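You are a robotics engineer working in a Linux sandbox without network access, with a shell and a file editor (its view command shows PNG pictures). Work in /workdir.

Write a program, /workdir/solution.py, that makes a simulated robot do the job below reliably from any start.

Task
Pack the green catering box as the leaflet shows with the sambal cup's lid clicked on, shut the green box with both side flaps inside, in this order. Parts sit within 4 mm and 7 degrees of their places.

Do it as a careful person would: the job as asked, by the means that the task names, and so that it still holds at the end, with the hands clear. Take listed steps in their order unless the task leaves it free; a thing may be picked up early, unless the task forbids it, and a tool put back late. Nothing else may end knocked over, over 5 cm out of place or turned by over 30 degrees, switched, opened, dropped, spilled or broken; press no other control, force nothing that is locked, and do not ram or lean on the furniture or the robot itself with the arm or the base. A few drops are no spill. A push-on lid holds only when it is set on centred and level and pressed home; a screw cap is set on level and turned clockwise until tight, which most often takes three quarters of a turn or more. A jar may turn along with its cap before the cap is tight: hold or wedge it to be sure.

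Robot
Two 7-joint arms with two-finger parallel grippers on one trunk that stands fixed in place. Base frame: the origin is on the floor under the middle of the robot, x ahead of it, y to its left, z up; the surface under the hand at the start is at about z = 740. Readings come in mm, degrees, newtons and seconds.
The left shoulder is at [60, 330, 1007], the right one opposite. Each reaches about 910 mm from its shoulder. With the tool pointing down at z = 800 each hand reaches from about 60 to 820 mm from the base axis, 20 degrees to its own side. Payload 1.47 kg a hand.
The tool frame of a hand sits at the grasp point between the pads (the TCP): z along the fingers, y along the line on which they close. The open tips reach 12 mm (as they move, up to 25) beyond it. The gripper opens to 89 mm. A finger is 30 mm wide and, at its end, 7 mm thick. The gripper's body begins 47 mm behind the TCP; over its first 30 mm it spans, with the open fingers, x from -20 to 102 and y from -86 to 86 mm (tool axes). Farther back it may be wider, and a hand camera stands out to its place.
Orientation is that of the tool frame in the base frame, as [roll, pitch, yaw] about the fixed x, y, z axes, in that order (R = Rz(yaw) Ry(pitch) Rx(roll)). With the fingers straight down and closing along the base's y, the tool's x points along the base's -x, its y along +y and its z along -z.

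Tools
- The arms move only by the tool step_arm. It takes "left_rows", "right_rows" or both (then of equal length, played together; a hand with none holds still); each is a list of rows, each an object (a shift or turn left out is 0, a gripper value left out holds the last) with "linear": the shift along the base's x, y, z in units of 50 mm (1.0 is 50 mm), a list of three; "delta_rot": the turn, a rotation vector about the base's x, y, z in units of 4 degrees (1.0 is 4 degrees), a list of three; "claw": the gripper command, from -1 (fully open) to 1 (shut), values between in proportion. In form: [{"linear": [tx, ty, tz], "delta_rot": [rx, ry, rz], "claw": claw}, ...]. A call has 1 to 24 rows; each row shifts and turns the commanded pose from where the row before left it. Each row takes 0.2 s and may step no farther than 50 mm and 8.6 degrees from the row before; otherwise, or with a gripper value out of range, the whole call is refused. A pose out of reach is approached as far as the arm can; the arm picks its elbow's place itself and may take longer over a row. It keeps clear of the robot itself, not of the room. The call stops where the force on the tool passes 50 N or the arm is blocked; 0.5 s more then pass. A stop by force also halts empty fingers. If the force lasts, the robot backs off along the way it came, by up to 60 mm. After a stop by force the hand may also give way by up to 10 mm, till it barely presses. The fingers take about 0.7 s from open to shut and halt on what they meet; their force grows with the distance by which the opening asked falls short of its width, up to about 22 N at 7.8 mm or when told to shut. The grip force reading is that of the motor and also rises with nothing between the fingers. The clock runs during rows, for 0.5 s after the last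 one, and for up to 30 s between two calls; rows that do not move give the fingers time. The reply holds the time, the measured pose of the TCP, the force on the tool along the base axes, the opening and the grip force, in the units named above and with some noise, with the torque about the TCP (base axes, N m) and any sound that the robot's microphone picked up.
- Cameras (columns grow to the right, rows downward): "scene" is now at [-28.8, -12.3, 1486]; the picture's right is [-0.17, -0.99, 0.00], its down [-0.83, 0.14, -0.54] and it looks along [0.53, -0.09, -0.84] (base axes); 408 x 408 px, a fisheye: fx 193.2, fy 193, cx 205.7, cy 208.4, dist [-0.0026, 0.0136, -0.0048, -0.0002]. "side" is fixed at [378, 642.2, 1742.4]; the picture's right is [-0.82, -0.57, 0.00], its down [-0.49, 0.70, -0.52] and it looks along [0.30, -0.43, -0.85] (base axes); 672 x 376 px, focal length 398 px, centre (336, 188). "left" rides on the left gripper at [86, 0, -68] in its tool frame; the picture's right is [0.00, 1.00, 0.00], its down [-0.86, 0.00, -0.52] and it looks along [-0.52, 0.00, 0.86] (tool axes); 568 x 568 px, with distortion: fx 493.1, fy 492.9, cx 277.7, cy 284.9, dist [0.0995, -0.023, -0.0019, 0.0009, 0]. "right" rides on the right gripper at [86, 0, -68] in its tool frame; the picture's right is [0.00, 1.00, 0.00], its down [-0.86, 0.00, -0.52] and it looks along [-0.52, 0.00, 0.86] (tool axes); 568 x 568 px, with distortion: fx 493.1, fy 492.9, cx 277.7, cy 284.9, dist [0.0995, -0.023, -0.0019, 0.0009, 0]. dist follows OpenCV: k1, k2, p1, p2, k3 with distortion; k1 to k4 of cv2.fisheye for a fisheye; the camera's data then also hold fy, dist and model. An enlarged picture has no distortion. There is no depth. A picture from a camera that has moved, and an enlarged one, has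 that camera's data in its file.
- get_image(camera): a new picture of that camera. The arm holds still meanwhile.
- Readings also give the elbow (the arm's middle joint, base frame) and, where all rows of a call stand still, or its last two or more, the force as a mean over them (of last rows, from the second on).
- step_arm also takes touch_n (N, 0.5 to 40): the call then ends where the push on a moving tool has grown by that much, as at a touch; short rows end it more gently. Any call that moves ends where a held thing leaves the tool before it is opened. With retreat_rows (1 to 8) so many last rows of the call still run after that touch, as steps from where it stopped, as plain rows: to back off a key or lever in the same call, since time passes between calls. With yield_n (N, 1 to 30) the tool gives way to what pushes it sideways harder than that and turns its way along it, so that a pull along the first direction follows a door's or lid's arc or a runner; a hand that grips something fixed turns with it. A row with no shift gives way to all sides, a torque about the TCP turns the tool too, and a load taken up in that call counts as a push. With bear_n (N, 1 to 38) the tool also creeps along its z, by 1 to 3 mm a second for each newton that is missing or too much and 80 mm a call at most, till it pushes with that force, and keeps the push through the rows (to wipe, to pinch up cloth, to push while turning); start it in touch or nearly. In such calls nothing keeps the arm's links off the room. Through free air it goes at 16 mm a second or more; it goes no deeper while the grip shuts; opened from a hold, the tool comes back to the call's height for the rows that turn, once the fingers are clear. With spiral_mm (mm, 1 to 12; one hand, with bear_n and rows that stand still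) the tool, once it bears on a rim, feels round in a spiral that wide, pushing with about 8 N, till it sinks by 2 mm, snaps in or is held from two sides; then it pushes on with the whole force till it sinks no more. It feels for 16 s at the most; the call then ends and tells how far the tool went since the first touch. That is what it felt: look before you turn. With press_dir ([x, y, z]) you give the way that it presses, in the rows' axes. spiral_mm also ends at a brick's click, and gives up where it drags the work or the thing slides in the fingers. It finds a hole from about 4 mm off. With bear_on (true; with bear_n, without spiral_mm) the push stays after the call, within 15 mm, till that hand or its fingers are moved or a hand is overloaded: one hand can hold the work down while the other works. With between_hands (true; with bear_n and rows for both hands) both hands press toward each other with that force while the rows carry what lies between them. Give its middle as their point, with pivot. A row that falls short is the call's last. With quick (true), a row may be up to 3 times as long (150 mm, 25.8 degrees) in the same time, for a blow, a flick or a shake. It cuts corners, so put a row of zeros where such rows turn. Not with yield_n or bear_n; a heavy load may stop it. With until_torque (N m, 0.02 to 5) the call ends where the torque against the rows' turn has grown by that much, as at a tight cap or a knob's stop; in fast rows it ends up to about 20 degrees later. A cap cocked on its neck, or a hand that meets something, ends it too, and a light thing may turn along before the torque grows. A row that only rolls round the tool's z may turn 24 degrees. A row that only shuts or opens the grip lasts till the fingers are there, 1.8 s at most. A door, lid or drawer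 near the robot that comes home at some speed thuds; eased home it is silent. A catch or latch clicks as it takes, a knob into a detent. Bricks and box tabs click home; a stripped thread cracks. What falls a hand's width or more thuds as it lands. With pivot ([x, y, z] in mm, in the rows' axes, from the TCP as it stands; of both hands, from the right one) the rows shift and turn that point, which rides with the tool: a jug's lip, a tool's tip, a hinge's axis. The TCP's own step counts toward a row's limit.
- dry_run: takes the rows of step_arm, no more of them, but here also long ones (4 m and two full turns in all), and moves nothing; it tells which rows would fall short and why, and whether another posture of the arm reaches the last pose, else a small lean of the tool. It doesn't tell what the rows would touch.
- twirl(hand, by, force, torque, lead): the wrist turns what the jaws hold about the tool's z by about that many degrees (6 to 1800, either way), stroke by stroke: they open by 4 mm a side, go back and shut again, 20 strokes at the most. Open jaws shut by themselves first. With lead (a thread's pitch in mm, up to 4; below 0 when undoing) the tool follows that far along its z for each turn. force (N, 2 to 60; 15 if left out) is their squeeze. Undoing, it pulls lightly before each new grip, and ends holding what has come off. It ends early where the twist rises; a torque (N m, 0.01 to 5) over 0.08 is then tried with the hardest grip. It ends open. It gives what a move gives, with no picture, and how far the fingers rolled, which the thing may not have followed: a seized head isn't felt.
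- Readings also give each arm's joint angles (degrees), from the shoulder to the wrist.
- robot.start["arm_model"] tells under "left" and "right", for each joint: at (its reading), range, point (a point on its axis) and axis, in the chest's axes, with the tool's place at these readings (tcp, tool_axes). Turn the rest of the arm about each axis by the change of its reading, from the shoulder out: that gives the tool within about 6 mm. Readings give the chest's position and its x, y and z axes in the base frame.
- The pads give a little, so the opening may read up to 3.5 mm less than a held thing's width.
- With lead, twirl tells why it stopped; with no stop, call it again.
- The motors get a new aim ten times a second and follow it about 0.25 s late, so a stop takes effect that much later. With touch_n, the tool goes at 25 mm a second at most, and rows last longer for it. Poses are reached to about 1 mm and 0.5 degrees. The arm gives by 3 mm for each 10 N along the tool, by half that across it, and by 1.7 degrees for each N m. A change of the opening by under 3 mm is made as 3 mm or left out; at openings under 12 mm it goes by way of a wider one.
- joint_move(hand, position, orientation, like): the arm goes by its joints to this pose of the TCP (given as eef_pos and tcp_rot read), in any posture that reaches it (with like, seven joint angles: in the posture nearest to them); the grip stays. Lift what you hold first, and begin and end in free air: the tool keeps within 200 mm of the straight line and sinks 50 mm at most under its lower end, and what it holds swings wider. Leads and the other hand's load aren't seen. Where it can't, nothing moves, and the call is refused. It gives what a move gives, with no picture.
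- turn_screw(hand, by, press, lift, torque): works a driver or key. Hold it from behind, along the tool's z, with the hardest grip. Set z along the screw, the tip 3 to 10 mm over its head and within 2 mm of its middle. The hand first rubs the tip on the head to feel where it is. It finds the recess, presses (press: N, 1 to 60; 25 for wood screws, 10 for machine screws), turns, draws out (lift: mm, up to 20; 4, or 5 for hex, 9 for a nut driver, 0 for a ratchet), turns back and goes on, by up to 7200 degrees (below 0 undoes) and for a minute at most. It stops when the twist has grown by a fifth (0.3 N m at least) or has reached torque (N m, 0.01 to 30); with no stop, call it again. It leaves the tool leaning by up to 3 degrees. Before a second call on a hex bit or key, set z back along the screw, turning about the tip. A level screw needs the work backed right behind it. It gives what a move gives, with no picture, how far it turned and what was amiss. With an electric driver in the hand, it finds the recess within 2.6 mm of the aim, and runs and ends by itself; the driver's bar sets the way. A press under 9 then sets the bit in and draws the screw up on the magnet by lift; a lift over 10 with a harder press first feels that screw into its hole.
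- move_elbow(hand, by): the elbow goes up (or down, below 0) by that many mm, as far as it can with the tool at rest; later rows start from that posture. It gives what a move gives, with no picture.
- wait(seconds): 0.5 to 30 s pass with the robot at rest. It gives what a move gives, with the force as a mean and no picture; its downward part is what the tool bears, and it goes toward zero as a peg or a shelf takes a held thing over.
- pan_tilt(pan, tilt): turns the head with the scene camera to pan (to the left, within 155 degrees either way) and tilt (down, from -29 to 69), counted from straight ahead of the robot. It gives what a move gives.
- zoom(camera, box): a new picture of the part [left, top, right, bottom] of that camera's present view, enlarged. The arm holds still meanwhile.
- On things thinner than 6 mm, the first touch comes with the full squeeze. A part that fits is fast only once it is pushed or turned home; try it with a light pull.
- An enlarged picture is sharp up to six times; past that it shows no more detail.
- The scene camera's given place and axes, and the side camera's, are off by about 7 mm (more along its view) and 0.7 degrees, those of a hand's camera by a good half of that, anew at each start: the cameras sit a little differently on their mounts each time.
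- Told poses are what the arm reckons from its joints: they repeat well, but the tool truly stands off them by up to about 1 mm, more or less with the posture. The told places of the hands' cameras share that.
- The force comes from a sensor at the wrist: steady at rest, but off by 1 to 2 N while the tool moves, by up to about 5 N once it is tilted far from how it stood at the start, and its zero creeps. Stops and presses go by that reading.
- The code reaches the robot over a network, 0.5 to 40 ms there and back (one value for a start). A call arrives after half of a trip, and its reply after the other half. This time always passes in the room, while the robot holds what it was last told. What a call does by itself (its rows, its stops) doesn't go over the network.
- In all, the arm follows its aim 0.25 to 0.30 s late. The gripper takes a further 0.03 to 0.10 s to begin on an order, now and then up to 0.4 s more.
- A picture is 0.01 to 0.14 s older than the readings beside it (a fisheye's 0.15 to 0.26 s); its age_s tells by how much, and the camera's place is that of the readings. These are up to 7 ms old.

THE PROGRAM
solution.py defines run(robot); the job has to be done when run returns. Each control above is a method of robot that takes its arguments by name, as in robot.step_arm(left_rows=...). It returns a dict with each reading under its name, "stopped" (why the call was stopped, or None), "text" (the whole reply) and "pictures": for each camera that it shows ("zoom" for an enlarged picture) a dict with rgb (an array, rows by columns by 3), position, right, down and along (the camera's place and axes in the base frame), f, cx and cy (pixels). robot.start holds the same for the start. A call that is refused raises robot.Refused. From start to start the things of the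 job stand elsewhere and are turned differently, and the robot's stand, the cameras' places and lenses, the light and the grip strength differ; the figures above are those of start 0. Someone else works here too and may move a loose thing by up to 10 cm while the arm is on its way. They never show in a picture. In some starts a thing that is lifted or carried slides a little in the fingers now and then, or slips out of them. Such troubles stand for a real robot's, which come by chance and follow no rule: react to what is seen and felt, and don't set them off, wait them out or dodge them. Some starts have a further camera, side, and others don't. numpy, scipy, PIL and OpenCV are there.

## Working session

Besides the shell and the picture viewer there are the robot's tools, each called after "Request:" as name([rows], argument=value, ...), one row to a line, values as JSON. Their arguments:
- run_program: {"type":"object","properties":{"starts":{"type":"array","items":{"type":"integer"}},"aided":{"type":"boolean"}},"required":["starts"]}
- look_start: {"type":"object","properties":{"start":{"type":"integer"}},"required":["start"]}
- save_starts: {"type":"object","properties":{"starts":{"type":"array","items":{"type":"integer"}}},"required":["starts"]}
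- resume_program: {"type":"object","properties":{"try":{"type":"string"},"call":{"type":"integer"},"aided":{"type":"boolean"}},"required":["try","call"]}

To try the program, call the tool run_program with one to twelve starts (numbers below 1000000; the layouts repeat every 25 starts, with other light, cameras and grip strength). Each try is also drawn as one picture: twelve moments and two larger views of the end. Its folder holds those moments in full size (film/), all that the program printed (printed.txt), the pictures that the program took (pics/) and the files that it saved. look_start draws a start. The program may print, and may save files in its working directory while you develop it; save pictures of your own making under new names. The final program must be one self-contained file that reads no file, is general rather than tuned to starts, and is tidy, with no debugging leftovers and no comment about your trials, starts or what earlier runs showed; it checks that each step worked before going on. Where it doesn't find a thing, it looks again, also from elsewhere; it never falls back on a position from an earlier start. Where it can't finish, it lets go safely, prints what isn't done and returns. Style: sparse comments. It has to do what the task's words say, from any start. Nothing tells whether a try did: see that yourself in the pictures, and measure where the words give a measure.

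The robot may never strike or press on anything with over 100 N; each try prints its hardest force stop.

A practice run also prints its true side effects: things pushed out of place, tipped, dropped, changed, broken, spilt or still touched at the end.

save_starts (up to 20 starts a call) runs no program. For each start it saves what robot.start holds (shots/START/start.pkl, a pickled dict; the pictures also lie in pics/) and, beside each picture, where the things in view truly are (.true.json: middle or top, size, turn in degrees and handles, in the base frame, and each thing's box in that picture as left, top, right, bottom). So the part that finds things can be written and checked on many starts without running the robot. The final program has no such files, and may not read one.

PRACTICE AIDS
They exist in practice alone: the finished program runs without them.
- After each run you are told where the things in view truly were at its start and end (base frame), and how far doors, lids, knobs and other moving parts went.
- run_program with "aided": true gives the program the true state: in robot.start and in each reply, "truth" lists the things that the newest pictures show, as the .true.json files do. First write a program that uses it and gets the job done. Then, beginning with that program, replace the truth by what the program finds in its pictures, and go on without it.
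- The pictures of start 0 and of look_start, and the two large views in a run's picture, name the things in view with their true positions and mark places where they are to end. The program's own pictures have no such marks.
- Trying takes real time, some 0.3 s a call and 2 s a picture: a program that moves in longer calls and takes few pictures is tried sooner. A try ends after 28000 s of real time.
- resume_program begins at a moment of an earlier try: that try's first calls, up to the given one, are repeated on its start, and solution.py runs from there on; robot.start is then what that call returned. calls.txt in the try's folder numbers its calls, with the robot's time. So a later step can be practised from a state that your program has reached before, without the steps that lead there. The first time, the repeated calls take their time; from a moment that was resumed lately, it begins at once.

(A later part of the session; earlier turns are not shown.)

```bash
cd /workdir; sed -n 341,700p src/g_job.py; cat dev/wrap.py dev/drop.py dev.sh mk.sh
```

```text
        """Lifts the load and carries it to just above its goal."""
        name, grasp = arm.load.name, inv(arm.load.pose)
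        if arm.pose[2, 3] < hover(arm.load.origin, grasp)[2, 3]:
            self.step(arm, hover(arm.pose @ arm.load.pose, grasp, arm.load.way.out), step=20)
        self.check_load(arm)
        above = hover(self.aim(arm, spot) @ arm.load.pose, grasp)
        capping = name == 'cap' and spot is None and not self.scene.clicked
        aside = [shift(*(-d * unit(above[:3, 0] * (1, 1, 0)))) @ above for d in (40, 25)]
        self.travel(arm, *(aside if capping and tilt_of(above) < 165 else []), above)
        view = self.sight(arm, spot)
        if capping and not self.update('cup', [view], NEARBY, 0.4):
            raise self.miss('cup')
        low = raised(self.aim(arm, spot), 20)
        self.step(arm, hover(low @ arm.load.pose, inv(arm.load.pose)), low, step=20)
        if name != 'liner' and spot is None:
            self.sight(arm, spot, not capping)
        self.settle(arm, raised(self.aim(arm, spot), 20))

    def put(self, arm, spot=None):
        """Sets the load down in its place, or else at a spot on the table, and lets go."""
        name, grip, goal = arm.load.name, arm.load.way.grip, self.aim(arm, spot)
        if name == 'cap' and spot is None and not self.scene.clicked:
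            self.click(arm, goal)
        else:
            stopped = self.follow({arm: arm.path([arm.pose, goal], 10)[1:]}, touch_n=5)
            if arm.pose[2, 3] - goal[2, 3] > (8 if spot is None else 20):
                self.unhindered(stopped)
        self.scene.move(name, self.scene.target(name) if spot is None else spot)
        arm.grip(grip.release if spot is None else max(grip.approach, min(grip.release + 10, OPEN)))
        arm.load = None
        self.step(arm, arm.pose @ shift(z=-12), raised(arm.pose @ shift(z=-12), HOVER - 12), step=20)

    def click(self, arm, goal):
        """Feels for the cup's rim with the cap, finds where the cap drops over it, and presses it home."""
        self.step(arm, raised(goal, 12) @ shift(5))
        idle = arm.force
        if not self.creep(arm, 1, idle, lambda force: force > 1.5, 12):
            raise Trouble('the cap does not meet the cup')
        rim = arm.pose[2, 3]
        for x, y, _ in np.vstack([(0, 0, 0), ring(1.7, 0, 7)[[0, 3, 4, 1, 6, 2, 5]], ring(3.3, 0, 11)]):
            over = shift(*rz(yaw_of(goal))[:2, :2] @ (x, y), rim + 1.5 - goal[2, 3]) @ goal
            self.step(arm, raised(arm.pose, 4 * (arm.force[2] - idle[2] > 1)), over)
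            self.settle(arm, over)
            self.step(arm, raised(over, -4))
            if arm.pose[2, 3] < rim - 1.5 and arm.force[2] - idle[2] < 2:
                break
        else:
            raise Trouble('the cap does not go over the rim')
        self.press_home(arm, idle, 19)

    def press_home(self, arm, idle, most):
        self.rig.heard = ''
        self.creep(arm, 1.5, idle, lambda force: force > most or 'snap' in self.rig.heard)
        self.creep(arm, -2, idle, lambda force: force < 2.5)
        self.scene.clicked = 'snap' in self.rig.heard

    def plan(self, name, goal):
        if name in ('box', 'liner') or self.scene.stands(name):
            return best_transfer(self.arms, self.scene, name, goal) or best_transfer(self.arms, self.scene, name, goal, 3)
        return None

    def move(self, name, way, spot):
        self.take(name, way)
        self.bring(way.arm, spot)
        self.put(way.arm, spot)

    def carry(self, name, spot=None):
        """Takes a thing to its place, or else to a spot on the table; if need be, by way of other spots."""
        goal = self.scene.target(name) if spot is None else spot
        for _ in range(5):
            way = self.plan(name, goal)
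            if way:
                return self.move(name, way, spot)
            if not self.set_aside(name, goal) and not self.rescue(name):
                break
        raise self.miss(name, 'is out of reach')

    def set_aside(self, name, goal=None, reserved=()):
        """Puts a thing on a free spot, from where it can go to its goal; False if there is none."""
        found = []
        if name in ('box', 'liner') or self.scene.stands(name) and can_pick(self.arms, self.scene, name):
            for spot in side_spots(self.scene, name, reserved)[:150]:
                way = best_transfer(self.arms, self.scene, name, spot)
                onward = way and (goal is None or best_transfer(self.arms, self.scene.after(name, spot), name, goal))
                if onward:
                    found.append((way.cost + (goal is not None and onward.cost) + 2 * len(found), len(found), way, spot))
                    if min(found)[0] < 15 + 6 * len(found):
                        break
        if found:
            self.move(name, *min(found)[2:])
        return bool(found)

    def rescue(self, name):
        """Gets a thing that lies on its side, or in a tight place, upright onto the free table; False if it cannot."""
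        plan = name in STEADY and rescue_plan(self.arms, self.scene, name)
        if plan:
            self.move(name, *plan)
            self.hunt(name, self.middle(name))
        return bool(plan)

    def nudge(self, name):
        """Takes a thing that is nearly in its place, and shifts it there."""
        ways = transfers(self.arms, self.scene, name, self.scene.target(name), 1)
        if ways:
            self.take(name, ways[0])
            self.settle(ways[0].arm, raised(self.aim(ways[0].arm, None), 1.5))
            self.put(ways[0].arm)
        return bool(ways)

    def rest_fingers(self, name):
        """Brings the shut fingers down to just above a thing in the box. Returns the arm, if one can."""
        way = finger_rest(self.arms, self.scene, name)
        if not way:
            return None
        arm, pose = way
        arm.grip(0)
        self.travel(arm, raised(pose, TABLE + HOVER + 10 - pose[2, 3] + tip(0)))
        if not self.follow({arm: arm.path([arm.pose, raised(pose, 5)], 10)[1:]}, touch_n=2):
            self.settle(arm, raised(pose, 5))
        return arm

    def lift_fingers(self, arm):
        self.step(arm, raised(arm.pose, 6), raised(arm.pose, 60), step=20)

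    def slide(self, name):
        """Rests the shut fingers lightly on a thing in the box, and draws it to its place."""
        arm = self.rest_fingers(name)
        if arm:
            if self.creep(arm, 0.9, arm.force, lambda force: force > (1.2 if name == 'tofu' else 2), 14):
                self.step(arm, shift(*self.scene.offset(name)) @ arm.pose, step=1)
            self.lift_fingers(arm)
        return bool(arm)

    def press_cap(self):
        """Presses on the middle of a cap that lies on the cup but has not clicked."""
        arm = self.rest_fingers('cap')
        if arm:
            self.press_home(arm, arm.force, 30)
            self.lift_fingers(arm)

    def insist(self, action):
        """Repeats an action until it works, taking stock anew after each mishap."""
        for attempt in range(TRIES):
            try:
                if attempt:
                    self.recover()
                return action()
            except Trouble as trouble:
                if attempt == TRIES - 1:
                    raise
                print(f'Trying again: {trouble}')

    def unload(self, arm):
        """Puts a load back where it came from, or else sets it down on whatever lies below."""
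        with contextlib.suppress(Trouble):
            if arm.load and arm.load.way.out is UP:
                self.bring(arm, arm.load.origin)
                self.put(arm, arm.load.origin)
        if arm.load:
            name, pose, grip = arm.load.name, arm.pose @ arm.load.pose, arm.load.way.grip
            self.follow({arm: arm.path([arm.pose, raised(arm.pose, TABLE - pose[2, 3])], 15)[1:]}, touch_n=3)
            self.scene.move(name, arm.pose @ arm.load.pose)
            self.lost.append(name)
            arm.grip(grip.approach)
            arm.load = None
            self.back_off(arm)

    def recover(self):
        for arm in self.arms:
            self.back_off(arm)
        for arm in self.arms:
            self.unload(arm)
        for name in sorted(set(self.lost), key=lambda name: (name != 'box', self.lost.index(name))):
            self.hunt(name, self.middle(name))
        if self.scene.contents() and max(self.scene.hinges[1:]) < 20:
            self.inspect()

    # ------------------------------------------------------------ the steps

    def set_box(self):
        """Stands the box where both hands can shut it."""
        choices = []
        for spot, in_way in itertools.islice(box_spots(self.arms, self.scene), 5):
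            if spot is self.scene.at['box'] or transfers(self.arms, self.scene, 'box', spot, enough=1) or in_way:
                hard = 0 if in_way else hard_things(self.arms, self.scene, spot)
                choices.append((hard + 1.5 * len(in_way), len(choices), spot, in_way))
                if not hard:
                    break
        if not choices:
            raise Trouble('there is no room for the box')
        spot, in_way = min(choices)[2:]
        stays = spot is self.scene.at['box']
        for name in in_way:
            if not self.set_aside(name, reserved=box_room(spot)):
                self.rescue(name)
                raise Trouble(f'the {name} is in the way of the box')
        if not stays:
            self.carry('box', spot)

    def measure_box(self):
        """Looks at the box from all round with both hands, which also tells better how their cameras sit."""
        views = self.look_round_box()
        still = [name for name in ('liner', 'cap', 'cup', 'tofu', 'drumstick')
                 if self.eyes.fit(name, self.overview, self.scene.at[name], NEARBY).agreement > SEEN]
        self.eyes.calibrate(views + self.overview[:4], {'box': views, **{name: self.overview for name in still}})

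    def correct(self, name):
        """Sets right a thing that sits off its place in the box; False if there is nothing to be done."""
        shifted, turned = self.scene.error(name)
        if name == 'liner':
            return self.scene.contents() == [name] and (shifted > 1.6 or turned > 1.2) and self.nudge(name)
        if name in FOODS and turned > 4.5 and self.nudge(name):
            return True
        return name != 'cup' and norm(self.scene.offset(name)) > 1.7 and self.slide(name)

    def pack(self, name):
        """Puts a thing in its place, and sees that all in the box sits well."""
        due = ORDER[:ORDER.index(name) + 1]
        for thing in due:
            if not self.scene.packed(thing):
                self.carry(thing)
                self.inspect()
                if thing == 'cap' and self.scene.capped and not self.scene.clicked:
                    self.press_cap()
                    self.inspect()
        for attempt in range(4):
            for thing in due:
                if thing in self.lost or not self.scene.packed(thing):
                    raise Trouble(f'the {thing} is not in its place')
            if attempt == 3 or not [thing for thing in due if self.correct(thing)]:
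                break
            self.inspect()

    def fold_flap(self, arm):
        """Straddles a flap with the fingers and turns it in."""
        scene, hinge = self.scene, 1 + (arm.side < 0)
        box, lid, fold = scene.at['box'], scene.hinges[0], scene.hinges[hinge]
        arm.grip(34)
        self.travel(arm, box @ fork(-arm.side, lid, fold, 34, 70), alone=False)
        fit = self.eyes.fit('box', [self.eyes.snap(arm)], box, NEARBY)
        if fit.agreement < 0.3:
            raise self.miss('box')
        self.step(arm, box @ fork(-arm.side, lid, fold, 34), step=20, touch_n=4)
        arm.grip(3.5)
        self.unhindered(self.follow({arm: [box @ fork(-arm.side, lid, f) for f in np.linspace(fold, FOLDED, 15)]}))
        scene.hinges[hinge] = FOLDED

    def tuck_in(self):
        """Folds both flaps and lowers the lid until they are inside the box."""
        (left, right), box, lid = self.arms, self.scene.at['box'], self.scene.hinges[0]
        try:
            self.fold_flap(left)
            left.grip(12)
            self.step(left, box @ fork(-1, lid, FOLDED, 12, aside=4.25))
            self.fold_flap(right)
            idle = right.force
            right.grip(0)
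            if right.read('finger_force') < 10:
                right.grip(12)
                right.grip(0)
            if right.width < 0.15 or not self.creep(right, 1, idle, lambda force: force > 5, 8):
                raise Trouble('the flap is not between the fingers')
            angle, lower = lid, 0.0
            for angles in np.linspace(lid, HALF_SHUT, 21)[1:].reshape(5, 4):  # the pinching hand keeps the box down on the table
                sunk = (box @ fork(1, angle, FOLDED))[2, 3] - right.pose[2, 3] + lower
                self.unhindered(self.follow({left: [box @ fork(-1, a, FOLDED, 12, aside=4.25) for a in angles],
                                             right: [raised(box, -sunk) @ fork(1, a, FOLDED) for a in angles]}))
                self.scene.hinges[0] = angle = angles[-1]
                lower = np.clip((6 + idle[2] - right.force[2]) / 3, -1.5, 1.5)
        finally:
            self.unfork()

    def unfork(self):
        """Draws both hands off the flaps."""
        box, lid = self.scene.at['box'], self.scene.hinges[0]
        for arm in self.arms:
            if apart(arm.pose, arm.rest) > 20 and arm.width < 14:
                arm.grip(14)
        self.scene.hinges[1:] = np.minimum(self.scene.hinges[1:], 92 if lid < 65 else SPRUNG)
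        for arm in self.arms:
            if apart(arm.pose, arm.rest) > 20:
                clear = arm.pose @ shift(z=-80)
                self.step(arm, clear, *[box @ lid_frame(a) @ inv(box @ lid_frame(lid)) @ clear
                                        for a in np.linspace(lid, max(lid, 85), 3)[1:]], step=20)
                self.park(arm)

    def press_lid(self):
        arm, box = self.rig.right, self.scene.at['box']
        arm.grip(0)
        way = [box @ shift(*apply(lid_frame(a), (0, -125, 0))) @ pinch((0, 15.5, 0), 90, 0, 0) for a in np.linspace(70, 2, 18)]
        self.travel(arm, way[0])
        idle = arm.force
        self.unhindered(self.follow({arm: way[1:]}))
        self.creep(arm, 1.5, idle, lambda force: force > 3, 8)
        self.scene.hinges[:] = 0, 97, 97
        self.back_off(arm)

    def shut(self):
        self.look_round_box()
        if self.scene.hinges[0] > 80:
            self.tuck_in()
            self.look_round_box()
        if self.scene.hinges[0] > 65 or min(self.scene.hinges[1:]) < 80:
            raise Trouble('the flaps are not both inside')
        self.press_lid()
        self.look_round_box()
        if self.scene.hinges[0] > 4:
            raise Trouble('the lid stands open')


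def run(robot):
    job = Job(robot)
    try:
        job.survey()
        job.insist(job.set_box)
        job.insist(job.measure_box)
        for name in ORDER:
            job.insist(lambda: job.pack(name))
        job.insist(job.shut)
        for arm in job.arms:
            job.park(arm)
    except Trouble as trouble:
        print('Not done:', trouble)


# ================= dev only
import pickle, time as _time, traceback
np.set_printoptions(precision=1, suppress=True, linewidth=200)
SHORT={'green catering box':'box','divided liner':'liner','paper rice parcel':'rice','fried drumstick':'drumstick','sambal cup':'cup','sambal cup lid':'cap','fried tofu':'tofu','fried tempeh':'tempeh','baby cucumber':'cucumber'}
TRACE=open('trace.txt','w'); TR={}; HELD=set(); LOG=open('log.txt','w'); SHOTS=[]; J=[None]; NC=[0]; CTX=[]
def log(*a): print(f"[{NC[0]} {J[0].rig.state['time']:.0f}]",*a,file=LOG,flush=True)
def tpose(n):
    t=TR[n]; return shift(*t['centre'][:2],t['centre'][2]-t['size'][2]/2)@rz(t['yaw'])
def terr(n,P):
    if n not in TR or P is None: return ''
    T=tpose(n); per=360 if n in('box','liner','drumstick') else 180
    d=apply(P,(0,0,TR[n]['size'][2]/2))-TR[n]['centre']; d=d@level(P)[:3,:3]
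    return f"err {d} "+('' if n in ROUND else f"{(yaw_of(P)-yaw_of(T)+per/2)%per-per/2:.1f}")
KNOWN={'stopped','text','time','chest position','chest axes','head pan, tilt','truth','arm_model','pictures'}|{h+'_'+k for h in('left','right') for k in('eef_pos','tcp_rot','contact_force','mean force','ft_torque','grip_width','finger_force','joint angles','elbow')}|{'taken'}|{h+" joints allow a turn about the tool's z of" for h in('left','right')}; SAID=set()
def joints(): return ' '.join(a.name[0]+str(a.read('joint angles').round().astype(int).tolist()).replace(' ','') for a in J[0].arms)
_call=Rig.call
def call(self,tool,**k):
    t0=self.state['time']; r=_call(self,tool,**k); NC[0]+=1
    if tool!='get_image':
        hs=[a for a in self.arms if a.name+'_rows' in k or k.get('hand')==a.name]
        print(NC[0],'/'.join(CTX[-2:]),tool[:5],max([len(k.get(a.name+'_rows',[])) for a in self.arms]),f"{r['time']-t0:.1f}s",*[f"{a.name[0]} {a.pose[:3,3].round(1)} {a.read('joint angles').round().astype(int).tolist()} w{a.width} g{a.read('finger_force')} F{a.force}" for a in hs],file=TRACE,flush=True)
    for t in r.get('truth') or []:
        n=SHORT.get(t['name'],t['name']); o=TR.get(n)
        if o and n in SIZE and n not in HELD and not any(a.load and a.load.name==n for a in self.arms) and norm(np.subtract(t['centre'],o['centre']))>8: log('  MOVED',n,o['centre'],'->',t['centre'],t['yaw'],t['tilt'],'/'.join(CTX))
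        if n in HELD and not any(a.load and a.load.name==n for a in self.arms): HELD.discard(n)
        TR[n]=t
    HELD.update(a.load.name for a in self.arms if a.load)
    if r.get('stopped'): log('STOP',tool,r['stopped'][:200],joints())
    extra=set(r)-KNOWN
    lines=[l for l in r['text'].split('\n') if l and l.split(':')[0] not in KNOWN and not l.startswith('stopped')]
    for l in lines:
        key=''.join(c for c in l if not c.isdigit())[:40]
        if key not in SAID or 'sound' in l or 'hear' in l: SAID.add(key); log('TEXT',tool,l[:260])
    return r
Rig.call=call
_snap=Eyes.snap
def snap(self,arm):
    v=_snap(self,arm); v.index=len(SHOTS)
    pic=dict(v.picture); pic['rgb']=cv2.imencode('.png',np.asarray(pic['rgb']))[1]
    SHOTS.append(dict(hand=arm.name,pic=pic,width=arm.width,truth=dict(TR),at=dict(self.scene.at),load=arm.load and tuple(arm.load[:2]),near=v.near,hinges=self.scene.hinges.copy(),ctx=list(CTX),call=NC[0],mount=arm.mount,grey=arm.grey,packed=self.scene.contents()))
    if arm.load and arm.load.name in TR: log('  held',v.index,terr(arm.load.name,v.tool@arm.load.pose),'tilt',TR[arm.load.name].get('tilt'),arm.width,arm.read('finger_force'),'J3',arm.read('joint angles')[2])
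    return v
Eyes.snap=snap
_fit=Eyes.fit
def fit(self,name,views,guess,*a,**k):
    f=_fit(self,name,views,guess,*a,**k)
    if not CTX or CTX[-1] not in('search','locate','hollow_up'): log('  fit',name,[v.index for v in views],f'{f.agreement:.2f} moved {apart(f.pose,guess):.1f}',terr(name,f.pose),f.hinges if name=='box' else '')
    return f
Eyes.fit=fit
def traced(cls,fn,after=None,quiet=False):
    f=getattr(cls,fn)
    def g(self,*a,**k):
        CTX.append(fn); t=_time.process_time()
        if not quiet: log(fn,*[x if isinstance(x,str) else x.name for x in a if isinstance(x,(str,Arm))])
        try: r=f(self,*a,**k)
        except Trouble as e: log('TROUBLE in',fn,e); raise
        finally: CTX.pop()
        if after: after(self,r,*a)
        return r
    setattr(cls,fn,g)
traced(Eyes,'search',lambda s,r,n,v,*a:log('  search',n,len(v),f'{r[0][0]:.2f}',terr(n,r[0].pose)) if 'locate' not in CTX else 0,True)
traced(Eyes,'calibrate',lambda s,r,*a:log('  mounts',*[np.r_[(inv(m.told_mount)@m.mount)[:3,3],10*turn_between(m.told_mount,m.mount)] for m in s.rig.arms],terr('box',s.scene.at.get('box'))))
def desc(G): return f"{round(bearing(G[:3,1])+90)%360}/{np.degrees(np.arcsin(G[2,0])):.0f}"
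traced(Job,'take',lambda s,r,n,w:log('  took',w.arm.name,desc(w.grasp),f'cost {w.cost:.0f} width {w.arm.width} force {w.arm.read("finger_force")}'))
traced(Eyes,'locate',lambda s,r,n,v,p:log('  LOCATE',n,[w.index for w in v],f'{r.agreement:.2f}',r.pose is not None and f"tilt {tilt_of(r.pose):.0f} true {TR.get(n,{}).get('tilt')} err {middle(n,r.pose)-TR.get(n,{}).get('centre',0)} in {s.scene.after(n,r.pose).inside(n)}"),True)
traced(Eyes,'hollow_up',lambda s,r,*a:log('  HOLLOW',np.array(r)*100,TR.get('cap',{}).get('tilt')),True)
_plan=rescue_plan
def rescue_plan(arms,scene,name,detour=True):
    t=_time.process_time(); r=_plan(arms,scene,name,detour)
    if detour:
        pickle.dump(dict(scene=vars(scene),start=START,wall=arms[0].rig.wall,name=name),open(f'rescue_{NC[0]}.pkl','wb'))
        log('  RESCUE',name,f'{_time.process_time()-t:.0f}s',r and f"{r[0].arm.name} cost {r[0].cost:.0f} pick {desc(scene.at[name]@r[0].grasp)} place {desc(r[1]@r[0].grasp)} tilt {tilt_of(r[1]):.0f} at {r[1][:3,3]} w {r[0].grip.width:.0f}/{r[0].grip.approach:.0f} out {r[0].out}")
    return r
for fn in ('rescue','unload','bring','put','hunt','set_aside','set_box','shut','inspect','nudge','slide','click','press_cap','look_round_box','unfork','recover','tuck_in','press_lid'): traced(Job,fn)
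def result(n):
    if n not in TR or 'box' not in TR: return '?'
    B=tpose('box'); want=Scene(); want.at['box']=B; want.at['liner']=want.target('liner'); want.at['cup']=want.target('cup'); W=want.target(n); per=360 if n in('liner','drumstick') else 180
    return f"{n[:4]}{apply(inv(W),TR[n]['centre'])-(0,0,TR[n]['size'][2]/2)}"+('' if n in ROUND else f"{(TR[n]['yaw']-yaw_of(B)+per/2)%per-per/2:.0f}")
def packed(s,r,n):
    log('  ALL',*[result(m) for m in s.scene.contents()])
    log('  RESULT',result(n),'believed',s.scene.error(n),joints()); pickle.dump(dict(wall=s.rig.wall,at=s.scene.at,trodden=s.scene.trodden,hinges=s.scene.hinges,clicked=s.scene.clicked,dishes=s.scene.dishes,mounts=[(a.mount,a.told_mount,a.grey) for a in s.arms],start=START),open(f'state_{NC[0]}.pkl','wb'))
traced(Job,'pack',packed)
_grip=Arm.grip
def peek(arm,tag):
    n=arm.load.name; J[0].eyes.snap(arm)
    if n in TR and n!='box': log('  '+tag,result(n),'tilt',TR[n]['tilt'],'box',TR['box']['centre'],TR['box']['yaw'],result('liner'),'lid',TR.get('box lid',{}).get('now'),'hand',arm.name[0],desc(inv(arm.load.pose)))
def grip(self,w):
    let=self.load and TR and CTX and CTX[-1]=='put'
    if let: peek(self,'BEFORE')
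    r=_grip(self,w)
    if let: J[0].rig.call('wait',seconds=0.5); peek(self,'AFTER')
    if w<55 and w!=GRIP['box'].approach and w not in(18,44,40) and CTX and CTX[-1] in ('take','tuck_in','press_lid'): log('  grip',w,self.width,self.read('finger_force'))
    return r
Arm.grip=grip
_creep=Job.creep
def creep(self,arm,depth,idle,done,*a):
    z=arm.pose[:3,3]; n=NC[0]; r=_creep(self,arm,depth,idle,done,*a); log('  creep',depth,r,NC[0]-n,arm.pose[:3,3]-z,arm.force-idle,self.rig.heard[-30:]); return r
Job.creep=creep
_check=Job.check_load
def check_load(self,arm,view=None):
    if not arm.load: return
    n=arm.load.name; P=arm.pose@arm.load.pose; O=arm.load.origin
    try: return _check(self,arm,view)
    except Trouble:
        J[0].rig.call('wait',seconds=1); J[0].rig.call('get_image',camera='scene'); J[0].eyes.snap(arm); t=TR.get(n,{})
        log('  SLIP',n,CTX,'from',O[:3,3],'at',P[:3,3],'lies',t.get('centre'),t.get('yaw'),'tilt',t.get('tilt'),t.get('foot_top_z'),'box',self.scene.at.get('box',np.eye(4))[:2,3]); raise
Job.check_load=check_load
_swing=Arm.swing
def swing(self,pose,like):
    q=self.read('joint angles'); r=_swing(self,pose,like)
    if np.abs(self.read('joint angles')-like).max()>6: log('  POSTURE',self.name,q.round(),'like',like.round(),'got',self.read('joint angles').round(),pose[:3,3].round())
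    return r
Arm.swing=swing
_travel=Job.travel
def travel(self,arm,*goals,**k):
    try: return _travel(self,arm,*goals,**k)
    except Trouble as e:
        if 'no free way' in str(e):
            log('  NOWAY',arm.name,arm.pose[:3,3],joints(),goals[0][:3,3],len(goals)); pickle.dump(dict(scene=vars(self.scene),state={k:v for k,v in self.rig.state.items() if k!='pictures'},arm=arm.name,goals=goals,wall=self.rig.wall,load=arm.load and tuple(arm.load[:4])+(None,)),open(f'noway_{NC[0]}.pkl','wb'))
        raise
Job.travel=travel
_insist=Job.insist
def insist(self,action):
    try: return _insist(self,action)
    except Trouble as e:
        n=(self.lost+[None])[0]
        if n in(None,'box','liner','cup') or any(a.load for a in self.arms): raise
        print('SKIP',n,e); self.scene.at.pop(n,None); self.lost=[]
Job.insist=insist
_init=Job.__init__
def init(self,robot): _init(self,robot); J[0]=self
Job.__init__=init
_run=run
def run(robot):
    global START
    START={k:v for k,v in robot.start.items() if k!='pictures'}; START['pictures']={h:robot.start['pictures'][h] for h in ('left','right') if h in robot.start.get('pictures',{})}
    t=_time.process_time()
    try: _run(robot)
    except Exception: log(traceback.format_exc()); print(traceback.format_exc()[-300:])
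    pickle.dump(dict(shots=SHOTS,start=START),open('shots.pkl','wb'))
    print(f"t={J[0].rig.state['time']:.0f} cpu={_time.process_time()-t:.0f}",*([result(n) for n in ORDER] if TR else []))

# ---- dev only: lets things fall on the way, to exercise the recovery
DROPPED=set(); DICE=[None]; DROP_P=0.6; DROP_ONLY=ORDER[1:]
_lead=Job.lead
def lead(self,arm,*stops):
    if DICE[0] is None: DICE[0]=np.random.default_rng(int(abs(START['left_eef_pos'][0]*10))+SEED)
    n=arm.load and arm.load.name
    if n in DROP_ONLY and n not in DROPPED and 'rescue' not in CTX:
        DROPPED.add(n)
        if DICE[0].random()<DROP_P:
            poses=arm.path([arm.pose,*stops],28)[1:]; k=int(DICE[0].random()**1.3*len(poses))
            if k>2: _lead(self,arm,*poses[:k-2][::-1][::2][::-1]) if len(stops)>1 else _lead(self,arm,poses[k-3])
            P=np.array([arm.pose,*poses[max(k-2,0):k+3]]); g=arm.load.way.grip
            rows=[{'linear':(d/50).tolist(),'delta_rot':(t/4).tolist()} for d,t in zip(np.diff(P[:,:3,3],axis=0),turn_between(P[:-1],P[1:]))]
            rows[min(1,len(rows)-1)]['claw']=1-2*(g.width+7)/OPEN
            self.rig.call('step_arm',**{arm.name+'_rows':rows+[{},{}]}); arm.grip(g.squeeze); self.check_load(arm)
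    return _lead(self,arm,*stops)
Job.lead=lead
Job.shut=lambda self: None
SEED=0
#!/bin/bash
cd /workdir; cat src/*.py dev/wrap.py "$@" > solution.py; python3 -m py_compile solution.py
#!/bin/bash
cd /workdir; cat "$@" > solution.py; python3 -m py_compile solution.py
```

```bash
cd /workdir; cat dev/p3.py dev/env.py dev/ed.py dev/res.py dev/x1.py; cat dev/lay25.py | head -30; ls runs | tail -8; ls runs/040_start11 | head -30
```

```text
exec(open('/workdir/dev/env.py').read()); exec(open('/workdir/dev/lay25.py').read())
def desc(G): return f"{round(bearing(G[:3,1])+90)%360}/{np.degrees(np.arcsin(G[2,0])):.0f}"
for s in [int(a) for a in sys.argv[1:]] or range(25):
    rig,sc=layout(s); rig.wall=min(-500,*(p[1,3]-110 for p in sc.at.values())); t=time.time(); best=None; n=0
    if len(sc.at)<9: print(s,'missing',set(ORDER)-set(sc.at)); continue
    for pose,inway in itertools.islice(box_spots(rig.arms,sc),5):
        n+=1
        w=[None] if pose is sc.at['box'] else transfers(rig.arms,sc,'box',pose)
        if not w: continue
        h=hard_things(rig.arms,sc,pose)
        if best is None or h<best[0]: best=(h,pose,w[0]); IW=inway
        if h==0: break
    t1=time.time()-t
    if best is None: print(s,'NO SPOT',n); continue
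    h,pose,w=best; out=[f"box {pose[:2,3].round()} {yaw_of(pose):.0f} n{n} h{h} {IW or ''}"]
    for name in ('box',)+ORDER:
        goal=pose if name=='box' else sc.target(name)
        if name=='box' and w is None: continue
        t=time.time(); w=best_transfer(rig.arms,sc,name,goal) or best_transfer(rig.arms,sc,name,goal,3); txt='NONE'
        if w:
            held=w.turn@w.grasp; body=hand_blocks(GRIP[name].width)+carried(inv(held),sc.shape(name))
            r=route(w.arm,hover(sc.at[name],held),hover(goal,w.grasp),body,sc.obstacles(name)+carried(w.arm.other.rest,hand_blocks(OPEN)),sc.at['box'])
            txt=f"{w.arm.name[0]}{desc(w.grasp)}"+(f"c{w.cost:.0f}" if w.cost>70 else '')+(f" h{max(p[2,3] for p in r)-r[-1][2,3]:.0f}" if max(p[2,3] for p in r)-r[-1][2,3]>8 else '')+(f" {time.time()-t:.0f}s" if time.time()-t>4 else '')
        out.append(f"{name[:3]}:{txt}"); sc.move(name,goal)
    print(s,' '.join(out),flush=True)
import sys,time; sys.path.insert(0,'/workdir/dev')
from dv import *
import os
exec(''.join(open(f'/workdir/src/{n}').read() for n in sorted(os.listdir('/workdir/src')) if n.endswith('.py')))
np.set_printoptions(precision=1, suppress=True, linewidth=200)
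STARTS=(0,1,2,4,5,8,10,14,15,17,18)
class FakeRobot:
    def __init__(s,start): s.start=start
def setup(k):
    d=data(k); rig=Rig(FakeRobot(d['start'])); views={}
    for s in d['shots']:
        arm=getattr(rig,s['hand']); rig.state[arm.name+'_grip_width']=s['width']
        v=views[SHORT.get(s['tag'],s['tag']),s['hand'][0]]=View(arm,s['pic']); v.near=[]
    T={SHORT[n]:shift(*t['centre'][:2],t['foot_top_z'][0])@rz(t['yaw']) for n,t in d['truth'].items() if n in SHORT}
    return rig,views,T
def balance(rig,V):
    for a in rig.arms:
        px=np.concatenate([v.raw[:350:4,::4].reshape(-1,3) for key,v in V.items() if v.arm is a and key[0].startswith('sur')])+1
        a.grey=(np.median(px/px[:,1:2],0)*np.median(px[:,1])).astype(np.float32)
def draw(v,parts,im=None,z=1,col=(255,0,255),cover=(),common=False):
    if im is None: im=cv2.resize(((np.asarray(v.picture['rgb'])/255.)**0.8*255).astype(np.uint8),None,fx=z,fy=z,interpolation=cv2.INTER_CUBIC)
    a,b,s,n=v.outline(parts,4 if z==1 else 2,common=common); P=np.vstack(parts); P=P[a]+s*(P[b]-P[a]); uv=v.project(P)[~hidden(list(cover),P,v.camera[:3,3])]
    for u in ((uv+0.5)*z-0.5).round().astype(int):
        if 0<=u[0]<im.shape[1] and 0<=u[1]<im.shape[0]: im[u[1]:u[1]+1+(z>2),u[0]:u[0]+1+(z>2)]=col
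    return im
def crop(v,P,half,im,z):
    u=(v.project(P)*z).astype(int); h=half*z; im=np.pad(im,((h,h),(h,h),(0,0))); u=np.clip(u,0,568*z-1); return im[u[1]:u[1]+2*h,u[0]:u[0]+2*h]
def calibrated(k):
    rig,V,T=setup(k); balance(rig,V); f=f'/workdir/data/cal{k}.npy'
    if os.path.exists(f): x=np.load(f)
    else:
        sc=Scene(); sc.at=T; ft=[]; terms=[]
        for key,v in V.items():
            i=0 if v.arm is rig.left else 6
            def cam(x,v=v,i=i): return nudged(v.tool@v.arm.told_mount,x[i:i+6])
            terms.append((v,'box',v.fingers(),lambda x,cam=cam:(cam(x),[apply(T['box']@shift(x[12],x[13],0)@rz(x[14]),p) for p in box_form(105+x[15],[0,0])])))
            terms.append((v,'liner',v.fingers()+sc.blocks('liner'),lambda x,cam=cam:(cam(x),[apply(T['liner']@shift(x[16],x[17],0)@rz(x[18]),FORMS['liner'][0])])))
            if key[0].startswith('sur'): ft.append((v,'fingers',carried(v.tool,[finger_blocks(v.width)[i] for i in (1,6)]),lambda x,v=v,cam=cam:(cam(x),[apply(v.tool,p) for p in pad_form(v.width)])))
        x,q,n=adjust(ft,np.zeros(12),[3,3,5,.3,.3,.3]*2,[45,30,15,6,3,3])
        x,q,n=adjust(terms+ft,np.r_[x,np.zeros(7)],[5,5,8,1,1,1]*2+[3,3,1,2]+[3,3,1],[10,6,3,3]); np.save(f,x)
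    rig.left.mount=nudged(rig.left.told_mount,x[:6]); rig.right.mount=nudged(rig.right.told_mount,x[6:12])
    return rig,V,T
SH={v:k for k,v in SHORT.items()}
def load(run):
    import glob,pickle
    d=pickle.load(open(glob.glob(f'/workdir/runs/*{run}/shots.pkl')[-1] if '_' in run else sorted(glob.glob(f'/workdir/runs/*_start{run}/shots.pkl'))[-1],'rb'))
    rig=Rig(FakeRobot(d['start'])); V=[]
    for s in d['shots']:
        arm=getattr(rig,s['hand']); rig.state[arm.name+'_grip_width']=s['width']; arm.load=s['load'] and Load(s['load'][0],s['load'][1],Scene().shape(s['load'][0]),None,None); s['pic']['rgb']=cv2.imdecode(s['pic']['rgb'],1)
        v=View(arm,s['pic']); v.near=s.get('near',[]); v.s=s; v.index=len(V); arm.mount=s['mount']; arm.grey=s['grey']; V.append(v)
        v.T={n:shift(*t['centre'][:2],t['foot_top_z'][0])@rz(t['yaw']) for n,t in s['truth'].items() if n in SH}
    return rig,V
def bright(v,z=1,g=0.6): return cv2.resize(((np.asarray(v.picture['rgb'])/255.)**g*255).astype(np.uint8),None,fx=z,fy=z,interpolation=cv2.INTER_CUBIC)
def sub(path,old,new):
    path='/workdir/'+path; s=open(path).read(); assert s.count(old)==1,(path,old,s.count(old)); open(path,'w').write(s.replace(old,new))
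def between(path,a,b,new):
    path='/workdir/'+path; s=open(path).read(); i=s.index(a); j=s.index(b,i) if b else len(s); open(path,'w').write(s[:i]+new+s[j:])


class Proxy:
    def __init__(s,robot,start): s.robot,s.start=robot,start
    def __getattr__(s,k): return getattr(s.robot,k)
def resumed(robot,path):
    global START
    st=pickle.load(open(path,'rb')); START=st['start']; job=Job(Proxy(robot,START))
    job.rig.wall=st.get('wall',-500); job.scene.at.update(st['at']); job.scene.trodden[:]=st.get('trodden',[]); job.scene.clicked=st.get('clicked'); job.scene.dishes=st.get('dishes',[]); job.scene.hinges[:]=st.get('hinges',(107,0,0))
    for a,(m,t,g) in zip(job.arms,st['mounts']): a.mount,a.told_mount,a.grey=m,t,g
    job.rig.call('wait',seconds=0.5)
    return job
def run(robot):
    job=resumed(robot,RESUME); t=_time.process_time()
    try: experiment(job)
    except Exception: log(traceback.format_exc()); print(traceback.format_exc()[-300:])
    pickle.dump(dict(shots=SHOTS,start=START),open('shots.pkl','wb'))
    print(f"t={J[0].rig.state['time']:.0f} cpu={_time.process_time()-t:.0f}")
def state(tag):
    r=J[0].rig.call('get_image',camera='scene')
    print(tag,joints(),*[a.read('contact_force') for a in J[0].arms],*[a.width for a in J[0].arms],*[f"{t['name']}:{t.get('now')}" for t in r.get('truth',[]) if 'now' in t])
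RESUME='/workdir/runs/036_start5/state_624.pkl'
NAMES=('drumstick','rice','cap','tofu','tempeh','cucumber')
def tell(tag):
    job=J[0]; job.rig.call('get_image',camera='scene'); B=tpose('box')
    d=np.array([apply(inv(B),TR[n]['centre'])[:2]-PLACE['cup' if n=='cap' else n][1][:2] for n in NAMES])
    print(tag,TR['box lid']['now'],'y',d[:,1],f"{d[:,1].mean():.1f} x {d[:,0].mean():.1f}",TR['box']['centre'],job.rig.right.force,job.rig.right.width,job.rig.left.width,job.rig.heard); job.rig.heard=''
def experiment(job):
    right,left=job.rig.right,job.rig.left
    def loose(box,a): return box@flap_frame(-1,a,FOLDED)@shift(z=-4.25)@inv(flap_frame(-1,a,FOLDED))@fork(-1,a,FOLDED,12)
    job.fold_flap(left); box,lid=job.scene.at['box'],job.scene.hinges[0]; left.grip(12); job.step(left,loose(box,lid)); tell('fold')
    job.fold_flap(right); right.grip(0); tell('pinch')
    def go(a,b,dz,n): job.follow({right:[raised(box,-dz)@fork(1,x,FOLDED) for x in np.linspace(a,b,n+1)[1:]],left:[loose(box,x) for x in np.linspace(a,b,n+1)[1:]]})
    for dz,n in ((1.5,8),(1.5,24),(1.5,4),(3,8),(3,24),(0,24)):
        go(lid,lid,dz,1); go(lid,75,dz,n); tell(f'down {dz} {n}'); go(75,lid,dz,n); tell('   up')
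import pickle
from truth import truth as _truth
def layout(s):
    T=_truth(s); at={SHORT[n]:shift(*t['centre'][:2],t['foot_top_z'][0])@rz(t['yaw']) for n,t in T.items() if n in SHORT}
    st=pickle.load(open(f'/workdir/shots/{s}/start.pkl','rb'))
    sc=Scene()
    for n,p in at.items(): sc.move(n,p)
    sc.dishes=[block((-72,72),(-72,72),(-4,8),at[n]) for n in FOODS if n in at]
    rig=Rig(FakeRobot(st)); rig.wall=min(-500,*(p[1,3]-110 for p in at.values()))
    return rig,sc
038_start5
039_start5
040_start11
040_start12
040_start13
040_start15
040_start16
040_start20
calls.txt
film
film.png
log.txt
pics
printed.txt
shots.pkl
solution.py
state_149.pkl
state_186.pkl
state_241.pkl
state_346.pkl
state_438.pkl
state_539.pkl
state_602.pkl
state_93.pkl
trace.txt
```

```bash
cd /workdir; export OMP_NUM_THREADS=1 OPENBLAS_NUM_THREADS=1; (timeout 550 python3 dev/p3.py 0 1 2 3 4 5 6 7 8 9 10 11 12 > /tmp/p3a.txt 2>&1 &); timeout 550 python3 dev/p3.py 13 14 15 16 17 18 19 20 21 22 23 24 > /tmp/p3b.txt 2>&1; sleep 15; cat /tmp/p3a.txt /tmp/p3b.txt
```

```text
0 box [402.   0.] -90 n1 h0  box:l0/0 lin:l0/0 dru:l0/0 6s ric:l270/0 cup:r180/0 cap:l330/26 tof:r90/0 tem:r90/0 cuc:r180/12
1 box [466.  35.] -90 n1 h0  box:l270/0 lin:l180/0 dru:l0/0 ric:l270/0 cup:l0/12 cap:r180/0 tof:r90/0 tem:r90/0 cuc:r180/12
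2 box [370.   0.] -90 n5 h1  box:l0/0 lin:l0/0 dru:l0/0 5s ric:l270/0 cup:r180/-12 12s cap:l0/0 h38 40s tof:r90/0 tem:r90/0 cuc:r180/12 5s
3 box [466.   0.] -75 n1 h0  box:r180/0 lin:l0/0 dru:l0/-19c70 11s ric:l270/0 cup:r180/0 cap:r150/0 tof:r90/0 tem:r90/0 cuc:r180/12
4 box [402.   0.] -90 n5 h1  box:l0/0 lin:NONE dru:l0/-11 5s ric:l270/0 cup:l0/0 6s cap:r150/0 tof:r270/12 5s tem:r90/0 5s cuc:r180/12
5 box [434.   0.] -90 n1 h0 ['liner'] box:r270/0 lin:NONE dru:l0/0 ric:l270/0 cup:r180/0 cap:r180/0 tof:r90/0 tem:r90/0 cuc:r180/12
6 box [466.   0.] -90 n1 h0  box:r180/0 lin:l0/0 dru:l0/0 ric:l270/0 cup:r180/0 cap:r180/0 tof:r90/0 tem:r90/0 cuc:r180/12
7 box [434.   0.] -90 n1 h0  box:l0/0 lin:l180/0 dru:l0/0 ric:l270/0 cup:r180/0 cap:r180/0 tof:r270/12 tem:r90/0 cuc:r180/20
8 box [434. -35.] -90 n1 h0  box:r180/0 lin:l180/0 dru:l0/0 ric:l90/26 cup:r180/0 cap:r180/32 tof:r270/12 tem:r270/12 cuc:r180/12
9 box [434. -35.] -90 n1 h0  box:l0/0 lin:l180/0 dru:l0/0 ric:l270/0 cup:r180/20 cap:r180/0 tof:r90/0 tem:r90/0 cuc:r180/12
10 box [466.   0.] -75 n5 h0 ['liner'] box:l270/0 lin:l270/-12c75 dru:l0/-11 ric:l270/0 cup:r180/0 cap:r150/0 tof:r90/0 tem:r90/12 cuc:r180/12
11 box [498. -35.] -90 n1 h0  box:l0/0 lin:l0/0 dru:l0/0 ric:l270/0 cup:r180/0 cap:r180/20 tof:r90/12 tem:r90/12 cuc:r180/12
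12 box [466.   0.] -90 n1 h0  box:r180/0 lin:l0/0 dru:l0/0 ric:l270/0 cup:r180/0 cap:r150/0 tof:r90/12 tem:r90/12 cuc:r180/12
13 box [434.  35.] -75 n1 h0 ['liner'] box:l0/0 lin:l0/38c75 13s dru:l0/0 ric:l270/0 cup:r180/0 cap:r180/26 tof:r90/0 tem:r90/0 cuc:r180/12
14 box [434. -35.] -90 n5 h1  box:r180/0 lin:l0/0 dru:l0/0 ric:l270/0 cup:r180/0 cap:r150/0 tof:r270/26 tem:r90/12 cuc:NONE
15 box [466. -35.] -90 n1 h0  box:r180/0 lin:l0/0 dru:l0/0 ric:l270/0 cup:r180/-12 cap:r180/0 tof:r270/26 tem:r90/32 9s cuc:r180/26
16 box [498. -35.] -90 n1 h0  box:l0/0 lin:l0/0 dru:l0/0 ric:l270/0 cup:r180/0 cap:r150/-12 tof:r90/0 tem:r90/0 cuc:r180/12
17 box [434. -70.] -105 n1 h0  box:r180/0 lin:l0/0 dru:l0/0c71 ric:l270/0 cup:r180/0 h69 37s cap:r180/0 h38 11s tof:r90/0 h23 19s tem:r270/12 10s cuc:r180/12
18 box [434.   0.] -90 n1 h0  box:r180/0 lin:r180/12 dru:l0/0 ric:l270/0 cup:r180/0 cap:r150/0 tof:r270/20 5s tem:r90/12 cuc:r180/26
19 box [498.   0.] -90 n1 h0  box:l0/0 lin:l0/0 dru:l0/0 ric:l270/0 cup:l0/0 cap:r180/0 tof:r90/20 tem:r90/12 cuc:r180/26
20 box [434. -35.] -105 n1 h0  box:l0/0 lin:l180/0 dru:l0/-11 ric:l270/0 cup:l0/12 cap:r150/0 h83 40s tof:r270/12 19s tem:r270/12 6s cuc:r180/12
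21 box [466.  35.] -90 n1 h0  box:l0/0 lin:l180/0 dru:l0/-11 ric:l270/0 cup:r180/0 cap:r180/20 tof:r90/0 tem:r90/0 cuc:r180/12
22 box [402.   0.] -90 n3 h0 ['liner'] box:r0/0 lin:l270/20c75 dru:l0/0 ric:l270/0 cup:r180/0 cap:r180/0 tof:r90/0 tem:r270/12 5s cuc:r180/12
23 box [402.   0.] -90 n5 h1  box:r180/0 lin:l0/0 dru:l0/0 5s ric:l270/0 cup:r30/20 cap:r180/0 tof:r90/0 tem:r90/0 cuc:r180/12
24 box [402.   0.] -90 n1 h0  box:l180/0 lin:l0/0 dru:l0/0 7s ric:l90/26 13s cup:l0/0 5s cap:r180/12 tof:r90/0 tem:r90/0 cuc:r180/12
```

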